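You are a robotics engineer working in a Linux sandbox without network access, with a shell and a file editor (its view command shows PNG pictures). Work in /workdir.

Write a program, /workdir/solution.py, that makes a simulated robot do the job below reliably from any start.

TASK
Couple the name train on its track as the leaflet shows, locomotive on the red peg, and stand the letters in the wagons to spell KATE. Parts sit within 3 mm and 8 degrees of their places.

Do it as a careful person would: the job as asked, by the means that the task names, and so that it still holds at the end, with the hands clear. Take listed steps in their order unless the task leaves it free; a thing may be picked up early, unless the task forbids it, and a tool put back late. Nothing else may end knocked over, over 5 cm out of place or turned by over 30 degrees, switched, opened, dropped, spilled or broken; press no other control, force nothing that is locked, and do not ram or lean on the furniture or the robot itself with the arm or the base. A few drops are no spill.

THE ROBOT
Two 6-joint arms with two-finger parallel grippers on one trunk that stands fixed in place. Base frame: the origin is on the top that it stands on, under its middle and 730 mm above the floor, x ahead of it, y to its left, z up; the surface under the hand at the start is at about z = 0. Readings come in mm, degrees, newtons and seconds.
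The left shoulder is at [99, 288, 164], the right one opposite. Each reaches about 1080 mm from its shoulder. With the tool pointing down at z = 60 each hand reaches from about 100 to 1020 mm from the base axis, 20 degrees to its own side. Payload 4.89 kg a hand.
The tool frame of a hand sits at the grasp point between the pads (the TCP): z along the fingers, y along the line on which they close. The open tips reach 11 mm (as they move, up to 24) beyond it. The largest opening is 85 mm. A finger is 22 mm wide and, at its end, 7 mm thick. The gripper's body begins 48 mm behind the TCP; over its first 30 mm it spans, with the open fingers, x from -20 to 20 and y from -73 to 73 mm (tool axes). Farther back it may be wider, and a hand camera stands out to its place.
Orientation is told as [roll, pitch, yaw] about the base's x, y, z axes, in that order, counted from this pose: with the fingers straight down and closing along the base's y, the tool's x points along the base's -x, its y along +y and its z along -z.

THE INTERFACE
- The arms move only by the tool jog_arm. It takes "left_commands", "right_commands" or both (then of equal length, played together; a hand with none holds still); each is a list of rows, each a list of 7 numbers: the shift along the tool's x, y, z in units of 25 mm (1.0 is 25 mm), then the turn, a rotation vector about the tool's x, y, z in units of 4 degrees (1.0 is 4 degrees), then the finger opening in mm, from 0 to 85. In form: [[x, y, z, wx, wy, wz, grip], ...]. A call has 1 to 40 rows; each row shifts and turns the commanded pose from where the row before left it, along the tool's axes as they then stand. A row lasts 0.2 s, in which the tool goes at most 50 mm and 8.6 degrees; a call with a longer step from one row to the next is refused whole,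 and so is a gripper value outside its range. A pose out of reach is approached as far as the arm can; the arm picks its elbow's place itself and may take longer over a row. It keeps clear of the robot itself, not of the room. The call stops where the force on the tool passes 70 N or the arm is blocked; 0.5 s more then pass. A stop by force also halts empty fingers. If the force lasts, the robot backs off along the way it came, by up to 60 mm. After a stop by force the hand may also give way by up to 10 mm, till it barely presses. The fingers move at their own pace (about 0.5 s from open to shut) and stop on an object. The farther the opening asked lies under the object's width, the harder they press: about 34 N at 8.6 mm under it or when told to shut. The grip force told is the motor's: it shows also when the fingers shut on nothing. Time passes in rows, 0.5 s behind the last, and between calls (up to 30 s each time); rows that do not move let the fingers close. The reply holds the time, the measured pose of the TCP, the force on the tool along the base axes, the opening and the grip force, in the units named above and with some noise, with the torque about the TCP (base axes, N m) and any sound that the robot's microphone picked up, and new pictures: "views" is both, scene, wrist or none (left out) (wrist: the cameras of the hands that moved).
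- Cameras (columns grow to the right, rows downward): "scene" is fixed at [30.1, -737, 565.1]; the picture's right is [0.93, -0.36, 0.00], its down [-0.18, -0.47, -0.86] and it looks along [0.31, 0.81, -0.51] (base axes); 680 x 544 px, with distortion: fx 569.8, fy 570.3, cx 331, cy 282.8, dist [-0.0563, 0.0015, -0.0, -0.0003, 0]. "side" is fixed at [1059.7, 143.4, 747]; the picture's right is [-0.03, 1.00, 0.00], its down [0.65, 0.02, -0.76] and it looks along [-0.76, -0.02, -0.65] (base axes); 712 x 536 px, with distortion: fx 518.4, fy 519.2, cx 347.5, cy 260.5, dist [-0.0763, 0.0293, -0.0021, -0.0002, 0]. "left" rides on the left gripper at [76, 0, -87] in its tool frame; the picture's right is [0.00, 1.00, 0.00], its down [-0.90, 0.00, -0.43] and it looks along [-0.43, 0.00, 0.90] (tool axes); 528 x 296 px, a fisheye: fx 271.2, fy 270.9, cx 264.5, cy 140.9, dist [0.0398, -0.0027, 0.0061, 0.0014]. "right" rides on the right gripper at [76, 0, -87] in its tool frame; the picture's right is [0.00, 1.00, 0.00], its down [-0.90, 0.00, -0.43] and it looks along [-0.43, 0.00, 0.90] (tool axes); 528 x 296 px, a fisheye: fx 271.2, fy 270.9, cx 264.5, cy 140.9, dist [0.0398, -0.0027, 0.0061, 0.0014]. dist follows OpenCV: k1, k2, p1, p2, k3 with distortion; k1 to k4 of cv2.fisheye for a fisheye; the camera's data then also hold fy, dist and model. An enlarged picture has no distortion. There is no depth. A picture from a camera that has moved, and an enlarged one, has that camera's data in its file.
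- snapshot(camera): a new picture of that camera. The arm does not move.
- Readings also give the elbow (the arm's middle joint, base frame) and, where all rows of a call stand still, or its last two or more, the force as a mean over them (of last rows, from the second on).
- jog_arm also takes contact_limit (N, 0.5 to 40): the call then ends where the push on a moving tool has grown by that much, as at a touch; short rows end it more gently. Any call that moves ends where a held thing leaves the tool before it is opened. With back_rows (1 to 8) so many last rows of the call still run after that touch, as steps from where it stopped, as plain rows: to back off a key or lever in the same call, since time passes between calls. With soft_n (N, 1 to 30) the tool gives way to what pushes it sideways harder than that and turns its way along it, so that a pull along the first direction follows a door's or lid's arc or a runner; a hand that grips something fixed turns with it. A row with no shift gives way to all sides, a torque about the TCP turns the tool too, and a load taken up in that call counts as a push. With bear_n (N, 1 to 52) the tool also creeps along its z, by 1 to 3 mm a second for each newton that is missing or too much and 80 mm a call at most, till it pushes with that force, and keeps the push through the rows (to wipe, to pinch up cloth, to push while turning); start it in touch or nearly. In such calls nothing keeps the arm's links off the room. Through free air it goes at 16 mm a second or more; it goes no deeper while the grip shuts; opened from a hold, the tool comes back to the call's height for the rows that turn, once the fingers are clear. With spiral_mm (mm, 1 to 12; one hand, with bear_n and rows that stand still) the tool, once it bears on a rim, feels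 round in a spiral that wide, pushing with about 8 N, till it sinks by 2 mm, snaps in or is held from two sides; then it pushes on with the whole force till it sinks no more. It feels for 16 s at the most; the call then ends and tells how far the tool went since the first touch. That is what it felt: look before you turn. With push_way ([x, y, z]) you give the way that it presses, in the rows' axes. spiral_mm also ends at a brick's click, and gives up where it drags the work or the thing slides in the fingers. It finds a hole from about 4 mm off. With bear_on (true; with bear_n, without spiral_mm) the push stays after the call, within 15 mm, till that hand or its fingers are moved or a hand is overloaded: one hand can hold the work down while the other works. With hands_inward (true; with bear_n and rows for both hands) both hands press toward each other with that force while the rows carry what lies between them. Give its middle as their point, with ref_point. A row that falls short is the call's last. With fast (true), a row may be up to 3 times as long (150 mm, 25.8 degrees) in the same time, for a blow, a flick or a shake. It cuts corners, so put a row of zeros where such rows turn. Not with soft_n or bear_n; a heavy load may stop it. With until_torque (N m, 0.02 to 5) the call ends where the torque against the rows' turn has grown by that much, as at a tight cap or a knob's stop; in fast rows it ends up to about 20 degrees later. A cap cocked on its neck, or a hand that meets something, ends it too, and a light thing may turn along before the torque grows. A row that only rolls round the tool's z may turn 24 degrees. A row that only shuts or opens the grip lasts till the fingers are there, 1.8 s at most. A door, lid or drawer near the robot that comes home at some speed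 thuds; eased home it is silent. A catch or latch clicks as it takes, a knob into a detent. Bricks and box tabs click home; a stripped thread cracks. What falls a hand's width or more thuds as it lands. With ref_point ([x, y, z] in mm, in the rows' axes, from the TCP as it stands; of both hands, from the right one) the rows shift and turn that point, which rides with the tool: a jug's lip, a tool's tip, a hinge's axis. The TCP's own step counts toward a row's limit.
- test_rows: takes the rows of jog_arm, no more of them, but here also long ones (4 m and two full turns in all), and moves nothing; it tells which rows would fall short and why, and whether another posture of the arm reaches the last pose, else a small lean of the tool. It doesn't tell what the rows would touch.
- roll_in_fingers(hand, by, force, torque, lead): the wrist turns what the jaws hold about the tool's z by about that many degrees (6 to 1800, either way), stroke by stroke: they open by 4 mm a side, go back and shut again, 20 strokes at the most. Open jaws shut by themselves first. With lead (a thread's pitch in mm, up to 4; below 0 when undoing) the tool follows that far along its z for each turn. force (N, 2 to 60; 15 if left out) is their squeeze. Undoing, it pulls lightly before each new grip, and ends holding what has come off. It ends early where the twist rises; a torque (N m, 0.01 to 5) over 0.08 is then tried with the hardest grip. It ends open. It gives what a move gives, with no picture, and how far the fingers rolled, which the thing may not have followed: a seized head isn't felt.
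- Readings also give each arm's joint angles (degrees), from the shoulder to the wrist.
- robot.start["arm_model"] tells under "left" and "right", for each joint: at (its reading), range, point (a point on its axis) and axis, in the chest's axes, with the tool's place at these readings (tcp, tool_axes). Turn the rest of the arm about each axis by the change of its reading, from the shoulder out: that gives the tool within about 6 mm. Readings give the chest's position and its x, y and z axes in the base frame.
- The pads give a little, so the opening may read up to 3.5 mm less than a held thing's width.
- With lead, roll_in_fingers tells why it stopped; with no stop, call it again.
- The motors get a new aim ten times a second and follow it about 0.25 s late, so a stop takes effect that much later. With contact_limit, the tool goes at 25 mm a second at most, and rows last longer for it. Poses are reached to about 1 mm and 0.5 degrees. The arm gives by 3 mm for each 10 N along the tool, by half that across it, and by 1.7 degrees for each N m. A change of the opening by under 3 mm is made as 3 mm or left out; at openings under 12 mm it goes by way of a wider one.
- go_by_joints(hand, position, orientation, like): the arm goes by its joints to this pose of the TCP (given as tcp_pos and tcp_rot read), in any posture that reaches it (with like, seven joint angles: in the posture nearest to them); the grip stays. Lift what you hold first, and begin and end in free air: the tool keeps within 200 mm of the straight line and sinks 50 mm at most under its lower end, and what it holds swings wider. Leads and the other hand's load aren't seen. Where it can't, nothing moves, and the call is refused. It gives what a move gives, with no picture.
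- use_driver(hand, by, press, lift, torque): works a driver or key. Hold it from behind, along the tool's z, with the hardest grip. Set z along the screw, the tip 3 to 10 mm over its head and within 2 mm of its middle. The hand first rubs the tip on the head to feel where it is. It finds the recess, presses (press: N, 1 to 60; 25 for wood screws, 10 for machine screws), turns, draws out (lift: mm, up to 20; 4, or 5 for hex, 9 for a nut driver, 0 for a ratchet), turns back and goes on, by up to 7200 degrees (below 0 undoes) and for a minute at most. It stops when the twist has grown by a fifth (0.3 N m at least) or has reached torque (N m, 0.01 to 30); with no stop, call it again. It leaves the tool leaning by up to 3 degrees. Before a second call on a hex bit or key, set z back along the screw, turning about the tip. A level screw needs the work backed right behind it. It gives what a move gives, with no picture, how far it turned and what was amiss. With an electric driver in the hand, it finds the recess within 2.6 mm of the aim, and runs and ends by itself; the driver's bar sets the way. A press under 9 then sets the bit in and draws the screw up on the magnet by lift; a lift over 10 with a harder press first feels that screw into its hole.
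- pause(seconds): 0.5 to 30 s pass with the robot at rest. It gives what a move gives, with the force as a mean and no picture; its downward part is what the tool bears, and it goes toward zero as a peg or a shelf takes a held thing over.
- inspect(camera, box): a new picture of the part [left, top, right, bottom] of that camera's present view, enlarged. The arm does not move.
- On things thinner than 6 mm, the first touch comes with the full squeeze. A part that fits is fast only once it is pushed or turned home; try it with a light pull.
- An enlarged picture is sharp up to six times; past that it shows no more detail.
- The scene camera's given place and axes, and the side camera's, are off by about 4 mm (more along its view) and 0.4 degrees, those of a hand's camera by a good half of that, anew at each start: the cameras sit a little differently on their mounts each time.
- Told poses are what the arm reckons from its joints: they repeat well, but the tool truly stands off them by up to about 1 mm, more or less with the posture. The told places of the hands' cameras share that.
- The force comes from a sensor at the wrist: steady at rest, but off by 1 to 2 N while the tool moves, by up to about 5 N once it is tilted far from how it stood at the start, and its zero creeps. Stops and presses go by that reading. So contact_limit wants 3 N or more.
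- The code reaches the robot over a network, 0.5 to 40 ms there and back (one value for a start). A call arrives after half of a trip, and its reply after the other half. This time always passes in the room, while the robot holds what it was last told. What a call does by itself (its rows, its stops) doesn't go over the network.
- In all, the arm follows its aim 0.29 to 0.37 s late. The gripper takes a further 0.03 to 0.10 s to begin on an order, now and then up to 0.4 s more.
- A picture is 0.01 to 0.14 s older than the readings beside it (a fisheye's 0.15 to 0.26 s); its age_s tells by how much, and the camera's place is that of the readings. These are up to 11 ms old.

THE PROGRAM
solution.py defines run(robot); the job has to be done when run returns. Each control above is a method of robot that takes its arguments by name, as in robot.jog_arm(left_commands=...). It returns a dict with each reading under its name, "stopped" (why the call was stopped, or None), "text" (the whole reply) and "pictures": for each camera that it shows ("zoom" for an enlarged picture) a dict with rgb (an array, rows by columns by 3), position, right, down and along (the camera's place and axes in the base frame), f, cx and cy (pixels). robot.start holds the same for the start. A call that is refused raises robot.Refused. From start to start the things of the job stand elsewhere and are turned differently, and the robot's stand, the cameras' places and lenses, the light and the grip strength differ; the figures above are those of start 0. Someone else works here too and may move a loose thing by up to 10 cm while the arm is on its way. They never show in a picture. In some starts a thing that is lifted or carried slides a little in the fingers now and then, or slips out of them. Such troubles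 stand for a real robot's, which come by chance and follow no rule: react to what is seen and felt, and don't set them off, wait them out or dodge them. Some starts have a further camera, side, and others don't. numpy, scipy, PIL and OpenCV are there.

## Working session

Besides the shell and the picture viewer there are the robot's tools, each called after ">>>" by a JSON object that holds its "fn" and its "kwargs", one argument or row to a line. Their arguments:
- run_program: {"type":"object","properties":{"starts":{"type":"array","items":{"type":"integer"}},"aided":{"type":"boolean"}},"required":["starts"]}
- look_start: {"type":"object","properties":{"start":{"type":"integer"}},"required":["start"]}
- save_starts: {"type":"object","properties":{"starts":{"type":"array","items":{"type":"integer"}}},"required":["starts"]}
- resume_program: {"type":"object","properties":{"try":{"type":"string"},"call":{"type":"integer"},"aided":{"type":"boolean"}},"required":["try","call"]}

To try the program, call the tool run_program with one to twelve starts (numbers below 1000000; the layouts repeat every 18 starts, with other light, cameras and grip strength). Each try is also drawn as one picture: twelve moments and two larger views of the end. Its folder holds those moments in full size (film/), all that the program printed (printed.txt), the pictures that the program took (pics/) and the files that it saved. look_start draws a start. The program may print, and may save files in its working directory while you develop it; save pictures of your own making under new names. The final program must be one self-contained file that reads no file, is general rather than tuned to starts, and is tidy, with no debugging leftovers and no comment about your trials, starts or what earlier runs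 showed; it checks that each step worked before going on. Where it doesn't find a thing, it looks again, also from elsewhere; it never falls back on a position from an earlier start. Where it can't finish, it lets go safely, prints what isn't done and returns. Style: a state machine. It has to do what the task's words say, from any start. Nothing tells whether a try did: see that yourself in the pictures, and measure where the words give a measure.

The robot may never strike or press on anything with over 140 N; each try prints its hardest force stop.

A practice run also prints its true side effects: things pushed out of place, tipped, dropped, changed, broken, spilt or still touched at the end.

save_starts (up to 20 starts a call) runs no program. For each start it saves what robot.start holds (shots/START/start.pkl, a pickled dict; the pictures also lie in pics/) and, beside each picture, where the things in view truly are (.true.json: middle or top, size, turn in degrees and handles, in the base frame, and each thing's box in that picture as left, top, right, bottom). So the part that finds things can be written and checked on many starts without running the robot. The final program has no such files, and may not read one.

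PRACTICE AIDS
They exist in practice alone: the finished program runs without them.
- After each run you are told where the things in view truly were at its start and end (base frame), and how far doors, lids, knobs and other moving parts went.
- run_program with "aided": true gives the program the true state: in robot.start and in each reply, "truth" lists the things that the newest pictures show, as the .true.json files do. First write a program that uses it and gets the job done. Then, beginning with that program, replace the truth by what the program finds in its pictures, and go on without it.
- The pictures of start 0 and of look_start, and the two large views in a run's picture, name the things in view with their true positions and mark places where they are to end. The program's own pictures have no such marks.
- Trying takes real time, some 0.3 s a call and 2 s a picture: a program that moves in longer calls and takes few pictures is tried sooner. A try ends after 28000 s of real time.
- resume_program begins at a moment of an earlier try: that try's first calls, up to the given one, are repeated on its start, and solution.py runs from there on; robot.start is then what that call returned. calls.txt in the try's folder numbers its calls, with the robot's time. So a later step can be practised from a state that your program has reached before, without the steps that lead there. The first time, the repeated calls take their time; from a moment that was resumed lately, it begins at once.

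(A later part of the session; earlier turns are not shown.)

```bash
cd /workdir && cat src/f_job.py
```

```text
# --------------------------------------------------------------------------------------- job

MOST_STATES = 500
MOST_SECONDS = 2400
TRIES_PER_STEP = 12
SEARCHES_PER_STEP = 3
GRIPPED = [0.8, 0.5, 2, 1.2, 1, 1]
TWISTED = [6, 0.5, 6, 3, 12, 1.5]
LOWERINGS = [((0, 0), 9), ((0, 0), 14), ((1, 0), 14), ((-1, 0), 14), ((0, 0.9), 14), ((0, -0.9), 14)]


class Job:
    """The state machine. Each state is a method that returns the next one."""

    def __init__(self, robot):
        self.robot, self.place = robot, Workplace(robot)
        self.step = self.part = self.plan = None
        self.origin = self.last_seen = self.reading = None
        self.tries, self.searches = Counter(), Counter()
        self.tried, self.handled, self.troubles = [], {}, {}
        self.setbacks, self.inspected = 0, False

    @property
    def train(self):
        return self.place.train

    def run(self):
        state = self.begin
        for _ in range(MOST_STATES):
            try:
                state = state()
            except (Mishap, self.robot.Refused) as mishap:
                self.troubles[self.step] = str(mishap)
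                state = self.begin if self.step is None else self.recover
            if not state:
                return
        self.finish()

    def start_over(self, trouble):
        """Notes why this try at the part came to nothing."""
        self.troubles[self.step] = trouble
        self.tried.append((self.part.middle, None))
        return self.choose

    # Getting to know the table

    def begin(self):
        """Lifts the hands above all that stands on the table."""
        self.tries[None] += 1
        if self.tries[None] > SEARCHES_PER_STEP:
            return self.finish
        for hand in self.place.hands:
            hand.follow(line(hand.aim, shifted(hand.aim, max(0.0, 400 - hand.aim[2, 3]) * Z)))
        return self.survey if self.place.leaflet else self.find_leaflet

    def find_leaflet(self):
        """Finds the leaflet's stand, which the arms have to keep clear of."""
        best = Thing('leaflet', None)
        for y, slant in ((0, 40), (-120, 32), (120, 32), (-300, 36), (300, 36)):
            view = self.place.look(np.array([590.0, y, 110]), 330, 600, slant, (180, 165, 195))
            if view:
                poses = [pose((x, y + aside, 0), turn(Z, yaw))
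                         for x in range(400, 651, 30) for aside in range(-200, 201, 50) for yaw in range(-120, -55, 5)]
                best = best_of([best, view.find(Thing('leaflet', None), poses, 30, LEVEL)])
            if best.merit > 0.6:
                break
        self.place.leaflet = best if best.merit > 0.3 else None
        return self.survey

    def survey(self):
        """Looks over the table for the parts and the track."""
        views = (self.place.overlook(spot, 18) for spot in FIRST_VIEWS)
        track = best_of(track for view in views if view for track in view.discover('track'))
        if not track:
            return self.find_track
        self.place.train = Train(track)
        return self.calibrate

    def find_track(self):
        """Looks for the track all over the table; what is on it is taken to have moved with it."""
        for spot in views_round(self.train.track.landmark if self.train else np.array(FIRST_VIEWS[0])):
            view = self.place.overlook(spot, 28)
            track = view and best_of(view.discover('track'))
            if track:
                self.place.train = self.train or Train(track)
                self.train.move_to(track.pose)
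                self.place.loose = list(filter(self.place.is_loose, self.place.loose))
                return self.calibrate
        raise Mishap('the track was not found')

    def calibrate(self):
        """Has each hand look at the red peg from four sides, to learn how its camera sits."""
        track, found = self.train.track, False
        for hand in self.place.hands[::-1]:
            looks = []
            for bearing in (0, 90, 180, 270):
                view = self.look_at_peg(bearing + np.array([-20, 0, 20]), [hand])
                seen = view and view.find(track, [track.pose], 12, spread_of([20, 20, 6, 1, 1, 3]), 1)
                if seen and seen.merit > 0.45:
                    looks.append((view.camera, seen))
            if looks:
                self.train.move_to(hand.calibrate(track, looks))
                self.train.anchor, found = track.pose, True
        if not found:
            raise Mishap('the track is not where it was')
        return self.inspect if self.train.parts else self.choose

    def look_at_peg(self, bearings=ALL_ROUND, hands=None):
        return self.place.look(apply(self.train.track.pose, (TRACK_PEG + 25, 0, 14)), 70, 230, 24, bearings, hands)

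    # Fetching a part

    def choose(self):
        """Takes up the first step that is not done, with the likeliest part for it or with one that is in its way."""
        if self.place.loads:
            return self.resume
        steps = [step for step in range(len(STEPS)) if self.train.is_ready_for(step)
                 and self.tries[step] < TRIES_PER_STEP and self.searches[step] < SEARCHES_PER_STEP]
        if not steps or self.place.time > MOST_SECONDS:
            return self.finish if self.inspected else self.inspect
        self.step = steps[0]
        self.tries[self.step] += 1
        self.part = min(self.candidates(), key=self.awkwardness, default=None)
        if not self.part:
            return self.search
        if not self.seems_home():
            self.part = self.place.topmost(self.in_the_way() or self.part)
        return self.examine

    def in_the_way(self):
        """Another loose part that lies in the place of this step, if there is one."""
        place = Thing(STEPS[self.step], self.train.goal(self.step)).balls
        return next((thing for thing in self.place.loose_parts if thing is not self.part and thing.room_to(place) < 1), None)

    def candidates(self):
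        return [thing for thing in self.place.loose if thing.kind == STEPS[self.step]]

    def awkwardness(self, part):
        failures = sum(np.linalg.norm(middle - part.middle) < 15 for middle, _ in self.tried)
        distance = np.linalg.norm(part.middle - self.train.goal(self.step)[:3, 3])
        return distance + 200 * failures + 1500 * max(0, 0.55 - part.merit)

    def search(self):
        """Looks over the table again, beginning where the part was last seen."""
        for spot in views_round(self.train.track.middle if self.last_seen is None else self.last_seen):
            self.place.overlook(spot, 22 + 6 * self.searches[self.step])
            if any(thing.merit > GOOD_ENOUGH for thing in self.candidates()):
                return self.choose
        self.searches[self.step] += 1
        self.troubles[self.step] = 'the part was not found'
        return self.choose

    def examine(self):
        """Looks at the part and its neighbours from near by, if it can from before one of its sides."""
        old, self.last_seen = self.part, self.part.middle
        view = self.place.look(old.middle, 105, 280, 36, old.sides) or self.place.look(old.middle, 105, 330, 20)
        if not view:
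            return self.start_over('no hand finds a way to look at the part')
        self.place.take_note(view, old)
        part = best_of(thing for thing in self.place.loose if thing.kind == old.kind and coincide(thing, old))
        if not part or part.merit < GOOD_ENOUGH:
            return self.start_over('the part is no longer where it was')
        self.part = part
        self.settle_reading()
        return self.accept if self.seems_home() and self.train.shows_home(view, self.step, part) else self.make_plan

    def settle_reading(self):
        """A and T look the same from both sides; they are taken to face the way that K did, or as they were left."""
        part = self.part
        if part.kind == 'K' and self.reading is None:
            self.reading = part.pose
        elif part.kind in TWO_FACED:
            known = self.handled[part.kind].pose if part.kind in self.handled else self.reading
            if known is not None and part.pose[:3, 0] @ known[:3, 0] < 0:
                part.pose = part.half_turned()

    def seems_home(self):
        return self.part.kind == STEPS[self.step] and within(self.train.goal(self.step), self.part.pose, 5, 8)

    def can_go_home(self):
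        return self.part.kind == STEPS[self.step] and self.train.is_ready_for(self.step) and not self.in_the_way()

    def make_plan(self):
        """Finds a hand and a grasp that take the part to its place, else to where it can be taken anew."""
        self.plan = Planner(self.place, self.part, self.tried).plan(self.train.goal(self.step) if self.can_go_home() else None)
        if not self.plan:
            return self.start_over('no hand finds a way to take the part')
        self.tried.append((self.part.middle, self.plan.grasp))
        return self.pick

    def pick(self):
        """Looks once more from just above the part, takes it, and lifts it."""
        hand, grasp, part = self.plan.hand, self.plan.grasp, self.part
        hand.opening = grasp.opening
        if not self.place.travel(hand, backed(part.pose @ grasp.tool, HOVER)):
            return self.start_over('the hand finds no way to the part')
        view = self.place.view(hand, part.middle, 1.3 * part.shape.radius)
        seen = view.find(part, [part.pose, part.half_turned()] if part.kind == 'wagon' else [part.pose], 10, LOOSE / 4, 2)
        if seen.merit < GOOD_ENOUGH or not within(seen.pose, part.pose, 7, 8):
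            return self.start_over('the part is no longer where it was')
        joined = view.fit(part, part.spread + ARM_ERROR)
        part.pose = (joined if joined.merit > seen.merit - 0.06 else seen).pose
        self.origin, self.setbacks, self.inspected = part.pose, 0, False

        tool = part.pose @ grasp.tool
        if hand.feel_to(backed(tool, 35), 5) > 2 or hand.feel_to(tool, 2.5) > 2.5:
            raise Mishap('the fingers met something on their way to the part')
        hand.grip(0.0)
        if abs(hand.width - grasp.width) > 4:
            raise Mishap('the fingers did not close on the part as meant')
        hand.take(part, inverse(grasp.tool))
        self.place.loose.remove(part)
        self.handled[part.kind] = part
        short = hand.feel_to(shifted(hand.aim, 14 * (part.pose[:3, 2] if part.tilt < 12 else Z)), 3, 15)
        self.check_load()
        if short > 5:
            self.release(hand)
            return self.start_over('the part did not come free')
        return self.put_in_place if self.plan.stop is None else self.set_down

    # Putting it down

    def has_load(self):
        return bool(self.place.loads) and abs(self.plan.hand.width - self.plan.grasp.width) < 5

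    def check_load(self):
        if not self.has_load():
            raise Mishap('the part has left the fingers')

    def sight_load(self, view):
        """Measures how the part sits in the fingers: as it was gripped, or slid down, or twisted."""
        hand, part = self.plan.hand, self.part
        self.check_load()
        axes, gripped = hand.tool[:3, :3], hand.tool @ inverse(self.plan.grasp.tool)
        seen = max((view.fit(part, spread_of(GRIPPED, axes), shifted(gripped, -slide * Z)) for slide in (0, 3.5, 7)),
                   key=lambda thing: thing.merit - 0.015 * gap(thing.pose, part.pose)[0])
        poses = [nudged(gripped, np.r_[depth * axes[:, 2], pitch * axes[:, 1]], part.landmark)
                 for pitch in range(-30, 31, 6) for depth in (0, 6)]
        twisted = view.find(part, poses, 10, spread_of(TWISTED, axes), 5)
        # A letter in its usual grip is seen edge on, where a wrong pose can match nearly as well.
        if twisted.merit > seen.merit + (0.3 if self.plan.grasp.width < 10 else 0.08):
            seen = twisted
        if seen.merit > GOOD_ENOUGH:
            hand.take(part, inverse(hand.tool) @ seen.pose)

    def sight_joint(self):
        """Measures the held part and its place in one picture."""
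        joint = apply(self.train.goal(self.step), (-HITCH[self.part.kind] / 2, 0, 15) if self.part.kind in HITCH else (0, 0, 5))
        view = self.place.view(self.plan.hand, (joint + self.part.middle) / 2, 62)
        self.sight_load(view)
        if not self.train.sight(view, self.step):
            raise Mishap('the train is not where it was')

    def tool_for(self, where, height):
        """The tool pose that holds the part so far above this pose."""
        return shifted(where @ inverse(self.plan.hand.hold), height * Z)

    def tool_over_goal(self, offset, height):
        return self.tool_for(self.train.goal(self.step) @ pose((*offset, 0)), height)

    def put_in_place(self):
        """Lines the part up over its place and lowers it by feel, until it is seen to be home."""
        hand = self.plan.hand
        behind = (6, 0) if self.part.kind in HITCH else (0, 0)
        if not self.place.travel(hand, self.tool_over_goal(behind, 40)):
            raise Mishap('the hand finds no way to the train')
        self.sight_joint()
        self.line_up(behind, 1)
        for nudge, force in LOWERINGS:
            self.line_up(nudge, 3)
            hand.feel_to(shifted(hand.aim, (self.tool_over_goal(nudge, -1.5) - hand.tool)[2, 3] * Z), 1.2, force)
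            self.sight_joint()
            if self.train.is_home(self.step, self.part):
                return self.let_go
            hand.follow(line(hand.aim, shifted(hand.aim, (self.tool_over_goal(nudge, 13) - hand.tool)[2, 3] * Z), 3))
            self.sight_joint()
        raise Mishap('the part does not go into its place')

    def line_up(self, offset, moves):
        """Brings the part to just above its place, looking anew after each move."""
        hand = self.plan.hand
        for _ in range(moves):
            above = self.tool_over_goal(offset, 13)
            if np.linalg.norm((above - hand.tool)[:2, 3]) < 0.55 and within(above, hand.tool, 2, 0.8):
                return
            if hand.feel_to(above @ inverse(hand.tool) @ hand.aim, 4) > 3:
                raise Mishap('the part met something above its place')
            self.sight_joint()

    def let_go(self):
        """Lets go, and sees that the part stays where it belongs."""
        hand, part = self.plan.hand, self.part
        self.release(hand)
        view = self.place.view(hand, part.middle, 70)
        return self.accept if self.train.shows_home(view, self.step, part) else self.start_over('the part did not stay in its place')

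    def accept(self):
        self.place.loose.remove(self.part)
        self.train.parts[self.step] = self.part
        self.tried, self.place.used_eyes, self.last_seen = [], [], None
        return self.choose

    def set_down(self):
        """Puts the part on the table: where it was planned, else on any free spot, else where it came from."""
        hand = self.plan.hand
        others = Planner(self.place, self.part, []).indirect([(0, hand, self.plan.grasp)])
        stops = itertools.chain([] if self.setbacks else [self.plan.stop],
                                (plan.stop for plan in itertools.islice(others, 24)), [self.origin])
        stop = next((stop for stop in stops if self.place.travel(hand, self.tool_for(stop, BOARD_HEIGHT + 25))), None)
        if stop is None:
            raise Mishap('the hand finds no way to a free spot')
        self.sight_load(self.place.view(hand, self.part.middle, 1.3 * self.part.shape.radius))
        if hand.feel_to(self.tool_for(stop, BOARD_HEIGHT + 5), 4) > 3:
            self.place.avoid(self.part.middle)
            raise Mishap('the part met something above a free spot')
        hand.feel_to(self.tool_for(stop, -3), 1.2, 4)
        self.check_load()
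        self.release(hand)
        return self.choose

    def release(self, hand):
        """Opens the fingers a little and draws them back."""
        part, hand.load = hand.load, None
        if part:
            part.merit, self.last_seen = 1.0, part.middle
            self.place.loose.append(part)
        hand.grip(min(max(hand.width + 10, hand.opening), WIDE_OPEN))
        hand.feel_to(backed(hand.aim, 50), 5, 15)

    # Setting things right, and ending

    def recover(self):
        """Frees the hands after a mishap."""
        near_train = fallen = False
        for hand in self.place.hands:
            hand.follow([hand.aim])
            if hand.tool[2, 3] < 400 and self.train.track.room_to(np.array([[*hand.tool[:2, 3], 10, 50]])) < 0:
                near_train, self.last_seen = True, hand.tool[:3, 3]
            if hand.load and not self.has_load():
                fallen, self.last_seen, hand.load = True, hand.tool[:3, 3], None
            if hand.tool[2, 3] < TRAVEL_HEIGHT + 20:
                if hand.load:
                    hand.feel_to(shifted(hand.aim, 30 * Z), 5, 15)
                else:
                    self.release(hand)
        return self.look_round if near_train or fallen else self.choose

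    def look_round(self):
        """Takes note of what lies where the mishap was, and farther off until a fallen part is found."""
        for spot in views_round(self.last_seen)[:5]:
            self.place.overlook(spot, 22)
            things = [*self.place.loose, *self.place.loads, *self.train.parts.values()]
            if sum(thing.kind == self.part.kind and thing.merit > GOOD_ENOUGH for thing in things) >= STEPS.count(self.part.kind):
                break
        return self.inspect if self.train.track.room_to(np.array([[*self.last_seen[:2], 10, 80]])) < 0 else self.choose

    def resume(self):
        """Goes on with a part that is still in hand: to its place once more, else to a free spot."""
        self.setbacks += 1
        if self.setbacks == 1 and self.plan.stop is None and self.can_go_home():
            return self.put_in_place
        return self.set_down if self.setbacks < 6 else self.finish

    def inspect(self):
        """Looks at the track and at each part of the train; what is not in its place counts as loose again."""
        views = (self.look_at_peg() for _ in range(3))
        if not any(self.train.sight(view, 0) for view in views if view):
            return self.find_track
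        for step, part in sorted(self.train.parts.items()):
            views = (self.place.look(part.middle, 70, 260, 35, part.sides) for _ in range(3))
            if step in self.train.parts and not any(self.train.shows_home(view, step, part) for view in views if view):
                self.place.loose += self.train.take_out(step)
                self.troubles[step] = 'the part is not in its place'
        self.inspected = True
        return self.choose

    def finish(self):
        """Puts down what is still held, takes the hands away, and tells what is not done."""
        for hand in sorted(self.place.hands, key=lambda hand: hand.tool[2, 3]):
            with contextlib.suppress(Mishap, self.robot.Refused):
                if hand.load:
                    hand.feel_to(shifted(hand.aim, -hand.load.corners[:, 2].min() * Z), 2, 5)
                    self.release(hand)
                self.place.park(hand)
        for step, kind in enumerate(STEPS):
            if not self.train or step not in self.train.parts:
                name = f'wagon {step}' if kind == 'wagon' else f'letter {kind}' if kind in WORD else kind
                print(f'Not done: {name}:', self.troubles.get(step if self.train else None, 'an earlier step was not done'))


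def best_of(things):
    return max(things, key=lambda thing: thing.merit, default=None)


def views_round(place):
    """This place, then all places from which the table is looked over, the nearest first."""
    return [place[:2], *sorted(FIRST_VIEWS + FURTHER_VIEWS, key=lambda spot: np.linalg.norm(spot - place[:2]))]


def run(robot):
    Job(robot).run()
```

```bash
cd /workdir && cat src/e_cell.py
```

```text
# ------------------------------------------------------------------------------------- train

STEPS = ['locomotive'] + ['wagon'] * len(WORD) + list(WORD)
TRACK_SLACK = [1.5, 1.5, 0.7, 0.15, 0.1, 0.25]
PLAY = [2.5, 0.7, 0.3, 0.4, 0.3, 1.2]
SEATED = spread_of([1.5, 1.5, 1.5, 2, 2, 2])


class Train:
    """The track and the parts that are in their places on it, by the number of their step."""

    def __init__(self, track):
        self.track, self.anchor, self.parts = track, track.pose, {}

    @staticmethod
    def step_before(step):
        """The step whose part the one of this step is joined to; below zero for the track."""
        return step - (len(WORD) if STEPS[step] in WORD else 1)

    def is_ready_for(self, step):
        return step not in self.parts and (step == 0 or self.step_before(step) in self.parts)

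    def goal(self, step):
        """Where the part of a step belongs: on the track with its ring on the last peg, or in its wagon's slot."""
        support = self.parts.get(self.step_before(step))
        if STEPS[step] in WORD:
            return support.pose @ pose(SLOT_FLOOR * Z)
        ring = np.array([TRACK_PEG + 2 * sum(HITCH[kind] for kind in STEPS[:step]), 0, GROOVE_FLOOR])
        if support:
            peg_at = apply(inverse(self.track.pose) @ support.pose, HITCH[support.kind] * X)
            ring[:2] = np.clip(ring[0], peg_at[0] - 0.3, peg_at[0] + 0.3), peg_at[1] / 2
        return self.track.pose @ pose(ring + HITCH[STEPS[step]] * X)

    def is_home(self, step, part):
        return within(self.goal(step), part.pose, 2.0 if part.kind in HITCH else 3.5, 5)

    def move_to(self, where):
        """Takes the track, with all that is on it, to be at this pose."""
        change = where @ inverse(self.track.pose)
        for thing in (self.track, *self.parts.values()):
            thing.pose = change @ thing.pose

    def sight(self, view, step):
        """Measures the track and what the part of this step is joined to; tells whether they are as known."""
        axes, before = self.anchor[:3, :3], self.step_before(step)
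        seen = view.fit(self.track, spread_of(TRACK_SLACK, axes), self.anchor)
        found = seen.merit > GOOD_ENOUGH
        if found:
            self.move_to(seen.pose)
        if before in self.parts:
            support = self.parts[before]
            seen = view.fit(support, spread_of(PLAY, axes), self.goal(before))
            if seen.merit > GOOD_ENOUGH:
                # The track's long edges do not tell where along it the camera is, but a vehicle does.
                self.move_to(shifted(self.track.pose, axes[:, 0] * (axes[:, 0] @ (seen.middle - support.middle))))
                support.pose = seen.pose
            found = seen.merit > GOOD_ENOUGH or found and seen.shown < 0.3
        return found

    def shows_home(self, view, step, part):
        """Whether the picture shows this part in the place of this step, and the right way round."""
        view.blockers.append(part)
        self.sight(view, step)
        seen = view.fit(part, SEATED, self.goal(step))
        from_the_side = abs(unit(view.eye - seen.middle) @ seen.pose[:3, 1]) > 0.25
        if seen.merit < PLAIN or (from_the_side and part.kind not in TWO_FACED
                                  and view.fit(part, SEATED, seen.half_turned()).merit > seen.merit + 0.05):
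            return False
        part.pose = seen.pose
        return self.is_home(step, part)

    def take_out(self, step):
        """Strikes a part from the train, with all that is joined to it; returns these parts."""
        joined = [later for later in self.parts if self.step_before(later) == step]
        return [self.parts.pop(step)] + [part for later in joined for part in self.take_out(later)]


# --------------------------------------------------------------------------------- workplace

TRAVEL_HEIGHT = 92.0
ALL_ROUND = np.arange(0, 360, 30)
FIRST_VIEWS = [(445, 0), (215, 0), (215, 210), (445, 210), (445, 420), (215, 420),
               (445, -210), (215, -210), (215, -420), (445, -420)]
FURTHER_VIEWS = list(itertools.product((100, 330, 570), range(-525, 526, 210)))
SPOTS = list(itertools.product(range(180, 560, 30), range(-420, 421, 30)))
MAST = beads((0, 0, 20), (0, 0, 800), 35, 20)


class Workplace:
    """What is known of the table, and how the hands get about on it without touching anything."""

    def __init__(self, robot):
        self.hands = [Hand(robot, side) for side in ('left', 'right')]
        self.leaflet = self.train = None
        self.loose = []
        self.clutter = {}
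        self.used_eyes = []

    @property
    def fixtures(self):
        train = [self.train.track, *self.train.parts.values()] if self.train else []
        return train + ([self.leaflet] if self.leaflet else [])

    @property
    def time(self):
        return max(hand.time for hand in self.hands)

    @property
    def loads(self):
        return [hand.load for hand in self.hands if hand.load]

    @property
    def loose_parts(self):
        return [thing for thing in self.loose if thing.kind in STEPS]

    def other(self, hand):
        return self.hands[hand is self.hands[0]]

    def room(self, hand, tool, opening, load=(), absent=None, handled=None):
        """How much more room than it needs the arm has at this pose, with the other arm at rest.

        load holds the balls of what is carried, in the tool's frame. The absent thing counts as gone,
        and the fingers may touch the handled one.
        """
        posture = hand.linkage.posture(tool)
        if posture is None:
            return -np.inf
        fingers, palm = carried(tool, np.vstack([finger_balls(round(opening)), *load])), carried(tool, PALM_BALLS)
        gripper, arm = np.vstack([fingers, palm]), np.vstack([palm, posture.wrist, posture.forearm])
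        rooms = [room_between(gripper, posture.root) - 22, room_between(posture.wrist, posture.root) - 30,
                 room_between(np.vstack([fingers, arm]), self.other(hand).balls_at_rest) - 25, room_between(arm, MAST),
                 room_between(gripper, posture.forearm), (arm[:, 2] - arm[:, 3]).min() - BOARD_HEIGHT - 4]
        for thing in self.fixtures + self.loose:
            if thing is not absent:
                rooms.append(thing.room_to(arm) - (9 if thing is self.leaflet else 6))
                if thing is not handled:
                    rooms.append(thing.room_to(fingers) - (5 if thing is self.leaflet else 1))
        return min(rooms)

    def ways(self, hand, start, goal, opening, load=(), absent=None):
        """Clear paths that rise from start, cross above the parts and come down on the goal, the lowest first."""
        def raised(tool, height):
            balls = carried(tool, np.vstack([finger_balls(round(opening)), PALM_BALLS, *load]))
            return shifted(tool, max(0.0, height - (balls[:, 2] - balls[:, 3]).min()) * Z)

        def is_clear(path, least, load):
            return all(self.room(hand, tool, opening, load, absent) >= least for tool in path)

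        if hand.linkage.posture(goal) is None:
            return
        leaving, arriving = (min(0.0, self.room(hand, tool, opening, (), absent) - 1) for tool in (start, goal))
        for extra, detour in ((8, False), (50, False), (130, False), (8, True), (220, False), (50, True), (320, False)):
            up, over = raised(start, TRAVEL_HEIGHT + extra), raised(goal, TRAVEL_HEIGHT + extra)
            stations = [up, hand.halfway, over] if detour else [up, over]
            cross = [tool for a, b in zip(stations, stations[1:]) for tool in hand.linkage.route(a, b)]
            rise, sink = line(start, up), line(over, goal)
            if (all(raised(tool, TRAVEL_HEIGHT)[2, 3] == tool[2, 3] for tool in cross)
                    and is_clear(cross, min(leaving, arriving), load) and is_clear(rise, leaving, ()) and is_clear(sink, arriving, ())):
                yield rise + [up] + cross + [over] + sink

    def travel(self, hand, goal):
        """Takes the hand to the goal; tells whether there was a way."""
        other = self.other(hand)
        if goal is not hand.rest:
            self.park(other)
        load = [carried(inverse(hand.tool), hand.load.balls)] if hand.load else []
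        for path in itertools.islice(self.ways(hand, hand.aim, goal, max(hand.width, hand.opening), load), 4):
            apart = min(room_between(hand.balls(tool), other.balls(other.tool)) for tool in path[::-2])
            if apart > 10 and hand.reaches(path):
                if not hand.follow(path):
                    raise Mishap('the arm was stopped on its way')
                return True
        return False

    def park(self, hand):
        if not within(hand.tool, hand.rest, 10, 10) and not self.travel(hand, hand.rest):
            raise Mishap(f'the {hand.side} arm finds no way to its rest')

    def view(self, hand, target, radius):
        postures = filter(None, (each.linkage.posture(each.tool) for each in self.hands))
        return hand.view(target, radius, [Screen(posture.root) for posture in postures] + self.fixtures + self.loads)

    def look(self, target, radius, distance, slant, bearings=ALL_ROUND, hands=None):
        """Goes to see the target from one of these bearings, by choice from a new place; returns a View or None."""
        def hand_effort(hand):
            at_rest = within(hand.tool, hand.rest, 10, 10)
            return np.linalg.norm(target - hand.linkage.foot) + 250 * at_rest + 1000 * bool(hand.load)

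        def tool_effort(tool):
            used = sum(np.linalg.norm(eye - (tool @ hand.mount)[:3, 3]) < 50 for eye in self.used_eyes)
            return hand.linkage.effort(hand.aim, tool) + angle_between(tool[:3, 2], -Z) / 4 + 50 * used

        for hand in hands or sorted(self.hands, key=hand_effort):
            directions = [turn(Z, bearing) @ turn(Y, slant) @ -Z for bearing in bearings]
            tools = [hand.aiming_at(target, direction, distance, over) for direction in directions for over in (False, True)]
            tools = (tool for tool in sorted(tools, key=tool_effort) if self.sees(hand, tool, target))
            for tool in itertools.islice(tools, 5):
                if self.travel(hand, tool):
                    if not hand.load and hand.opening < WIDE_OPEN:
                        hand.grip(WIDE_OPEN)
                    self.used_eyes.append((hand.tool @ hand.mount)[:3, 3])
                    return self.view(hand, target, radius)
        return None

    def sees(self, hand, tool, target):
        """Whether the hand has room at this pose, and a free sight of the target from there."""
        if self.room(hand, tool, WIDE_OPEN) < 12:
            return False
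        sight = beads((tool @ hand.mount)[:3, 3], target, 10, 20)
        arms = np.vstack([hand.linkage.posture(tool).root, self.other(hand).balls_at_rest])
        return room_between(sight, arms) > 0 and not (self.leaflet and self.leaflet.room_to(sight) < 0)

    def overlook(self, place, slant):
        """Takes note of all that lies round this place on the table; returns the View or None."""
        view = self.look(np.r_[place, 20.0], 175, 450, slant)
        if view:
            self.take_note(view)
            self.clutter.update(view.clutter(SPOTS, 48))
        return view

    def take_note(self, view, sought=None):
        """Brings the list of loose things up to date with a picture, in which the sought one ought to show."""
        shown = [thing for thing in self.loose if thing is sought or view.shows(thing.corners).mean() > 0.9]
        self.loose = [thing for thing in self.loose if thing not in shown]
        again = [view.find(thing, [thing.pose], 8, LOOSE / 4, 1) for thing in shown]
        found = [thing for kind in (*HITCH, *LETTER_PAINTS) for thing in view.discover(kind)]
        for thing in sorted(found + again, key=lambda thing: -thing.merit):
            rivals = [old for old in self.loose if coincide(old, thing) or old.kind == thing.kind != 'wagon']
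            if thing.merit > 0.7 * GOOD_ENOUGH and self.is_loose(thing) and all(old.merit < thing.merit for old in rivals):
                self.loose = [old for old in self.loose if old not in rivals] + [thing]

    def is_loose(self, thing):
        parts = self.train.parts.values() if self.train else []
        return not any(coincide(thing, part) for part in (*parts, *self.loads))

    def topmost(self, part):
        """The loose part that has to be lifted off this one first, else this one itself."""
        for _ in STEPS:
            above = np.insert(apply(part.pose, part.shape.edges) + 6 * Z, 3, 0.0, axis=1)
            part = next((thing for thing in self.loose_parts if thing is not part and thing.room_to(above) < -1.2), part)
        return part

    def avoid(self, place):
        self.clutter = {spot: clutter for spot, clutter in self.clutter.items() if np.linalg.norm(spot - place[:2]) > 70}

    def free_spots(self, near):
        """Places on the table that looked bare and have room round them, the best first."""
        spots = [spot for spot, clutter in self.clutter.items() if clutter < 0.03
                 and all(thing.room_to(np.array([[*spot, 25, 35]])) > 30 for thing in self.fixtures + self.loose)]
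        return sorted(spots, key=lambda spot: np.linalg.norm(spot - near[:2]) + 1e4 * self.clutter[spot])


def coincide(a, b):
    """Whether two sightings are so near that they cannot be two things."""
    return np.linalg.norm(a.middle - b.middle) < (23 if (a.kind in HITCH) == (b.kind in HITCH) else 12)


# ---------------------------------------------------------------------------------- planning

HOVER = 55.0
MOST_LEAN = 64.0
MOST_DEAD_ENDS = 3


@dataclass
class Plan:
    """How a part is moved: to its place in the train, or first to the pose called stop."""
    hand: Hand
    grasp: Grasp
    stop: np.ndarray = None


class Planner:
    """Chooses the hand and the grasp for a part; tried lists (where the part lay, grasp) of earlier plans."""

    def __init__(self, place, part, tried):
        self.place, self.part, self.dead_ends = place, part, Counter()
        self.tried = [grasp for middle, grasp in tried if grasp and np.linalg.norm(middle - part.middle) < 15]

    def plan(self, goal):
        """A way to the goal, else to a stop from which it can be reached; with no goal, to any free spot."""
        picks = self.picks(self.part.pose, self.part)
        direct = [] if goal is None else self.direct(picks, goal)
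        plans = itertools.chain(direct, self.indirect(picks, goal))
        return next((plan for plan in plans if self.can_do(plan, goal if plan.stop is None else plan.stop)), None)

    def picks(self, where, handled=None):
        """The hands and grasps that have room at the part in this pose, with what speaks against each."""
        picks = []
        for hand, grasp in itertools.product(self.place.hands, GRASPS[self.part.kind]):
            room = self.room_at(hand, grasp, where, grasp.opening, handled)
            if room >= 0:
                likeness = sum(abs(old.tool[:3, 1] @ grasp.tool[:3, 1]) + (old is grasp) for old in self.tried)
                cost = grasp.cost + 1.7 * likeness + 2 * max(0, 1 - room / 8)
                picks.append((cost + self.strain(hand, where @ grasp.tool), hand, grasp))
        return sorted(picks, key=lambda pick: pick[0])

    def room_at(self, hand, grasp, where, opening, handled=None):
        """The least room that the hand has in coming to the part in this pose and closing on it."""
        tool = where @ grasp.tool
        tips, bottom = carried(tool, finger_balls(grasp.width)), apply(where, self.part.shape.corners)[:, 2].min()
        if angle_between(tool[:3, 2], -Z) > MOST_LEAN or (tips[:, 2] - tips[:, 3]).min() < bottom + 0.5:
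            return -np.inf
        room = np.inf
        for back, width in ((0, grasp.width), (0, opening), (HOVER / 2, opening), (HOVER, opening)):
            if room >= 0:
                room = min(room, self.place.room(hand, backed(tool, back), width, (), None if handled else self.part, handled))
        return room

    @staticmethod
    def strain(hand, tool):
        return 6 * max(0, hand.linkage.posture(tool).stretch - 0.6) + max(0, angle_between(tool[:3, 2], -Z) - 25) / 20

    def fits(self, hand, grasp, where):
        """Whether the hand has room to put the part down at this pose and to let go."""
        return self.room_at(hand, grasp, where, grasp.width + 10) >= 0

    def direct(self, picks, goal):
        picks = [(cost + self.strain(hand, goal @ grasp.tool), hand, grasp) for cost, hand, grasp in picks if self.fits(hand, grasp, goal)]
        return [Plan(hand, grasp) for _, hand, grasp in sorted(picks, key=lambda pick: pick[0])[:12]]

    def stops(self, where, picks, spots, most_tilt):
        """For the part in this pose: lists of plans that put it on one of the spots, the most upright first.

        It may be let go a little tipped, the way in which its base is wide, since it then rocks upright.
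        """
        shape = self.part.shape
        tipped = [unit(Z + slope * (Y if self.part.kind in HITCH else X)) for slope in (-0.35, 0.35)]
        for up in (up for up in (Z, *tipped, *shape.rests[1:]) if angle_between(up, Z) < most_tilt):
            level = swing(where[:3, :3] @ up, Z) @ where[:3, :3]
            suited = [(hand, grasp) for _, hand, grasp in picks if angle_between(grasp.tool[:3, 2], -up) < MOST_LEAN]
            for spot, yaw in itertools.product(spots, (0, 45, -45, 90, -90, 135, -135, 180)):
                rotation = turn(Z, yaw) @ level
                stop = pose(np.r_[spot, 0] - rotation @ shape.middle, rotation)
                stop[2, 3] -= apply(stop, shape.corners)[:, 2].min()
                promising = [pick for pick in suited if self.dead_ends[pick] < MOST_DEAD_ENDS][:10]
                plans = (Plan(hand, grasp, stop) for hand, grasp in promising if self.fits(hand, grasp, stop))
                if plans := list(itertools.islice(plans, 2)):
                    yield plans

    def indirect(self, picks, goal=None):
        """Plans that put the part on a free spot: upright if it can be, else nearer to that, else as it lies."""
        part = self.part
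        spots = self.place.free_spots(part.middle if goal is None else (part.middle + goal[:3, 3]) / 2)[:12]
        for plans in self.stops(part.pose, picks, spots, part.tilt + 30):
            if goal is None or self.leads_on(plans[0].stop, goal):
                yield from plans

    def leads_on(self, stop, goal):
        """Whether the part can be taken from this stop to its goal, or at least be turned toward upright."""
        picks, there = self.picks(stop), Thing(self.part.kind, stop)
        return (any(self.fits(hand, grasp, goal) for _, hand, grasp in picks)
                or any(self.stops(stop, picks, [there.middle[:2]], there.tilt - 30)))

    def can_do(self, plan, where):
        """Whether there are ways to the part and on from there, and the arm reaches all along them."""
        hand, grasp, part = plan.hand, plan.grasp, self.part
        at_part, at_end = part.pose @ grasp.tool, where @ grasp.tool
        above, load = backed(at_part, HOVER), [carried(inverse(at_part), part.balls)]
        there = next(self.place.ways(hand, hand.aim, above, grasp.opening), None)
        if there:
            there += line(above, at_part)
            self.place.park(self.place.other(hand))
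        if not there or not hand.reaches(there):
            self.dead_ends[hand, grasp] = MOST_DEAD_ENDS
            return False
        self.dead_ends[hand, grasp] += 1
        onward = next(self.place.ways(hand, at_part, at_end, grasp.width, load, part), None)
        return bool(onward) and hand.reaches(there + onward)
```

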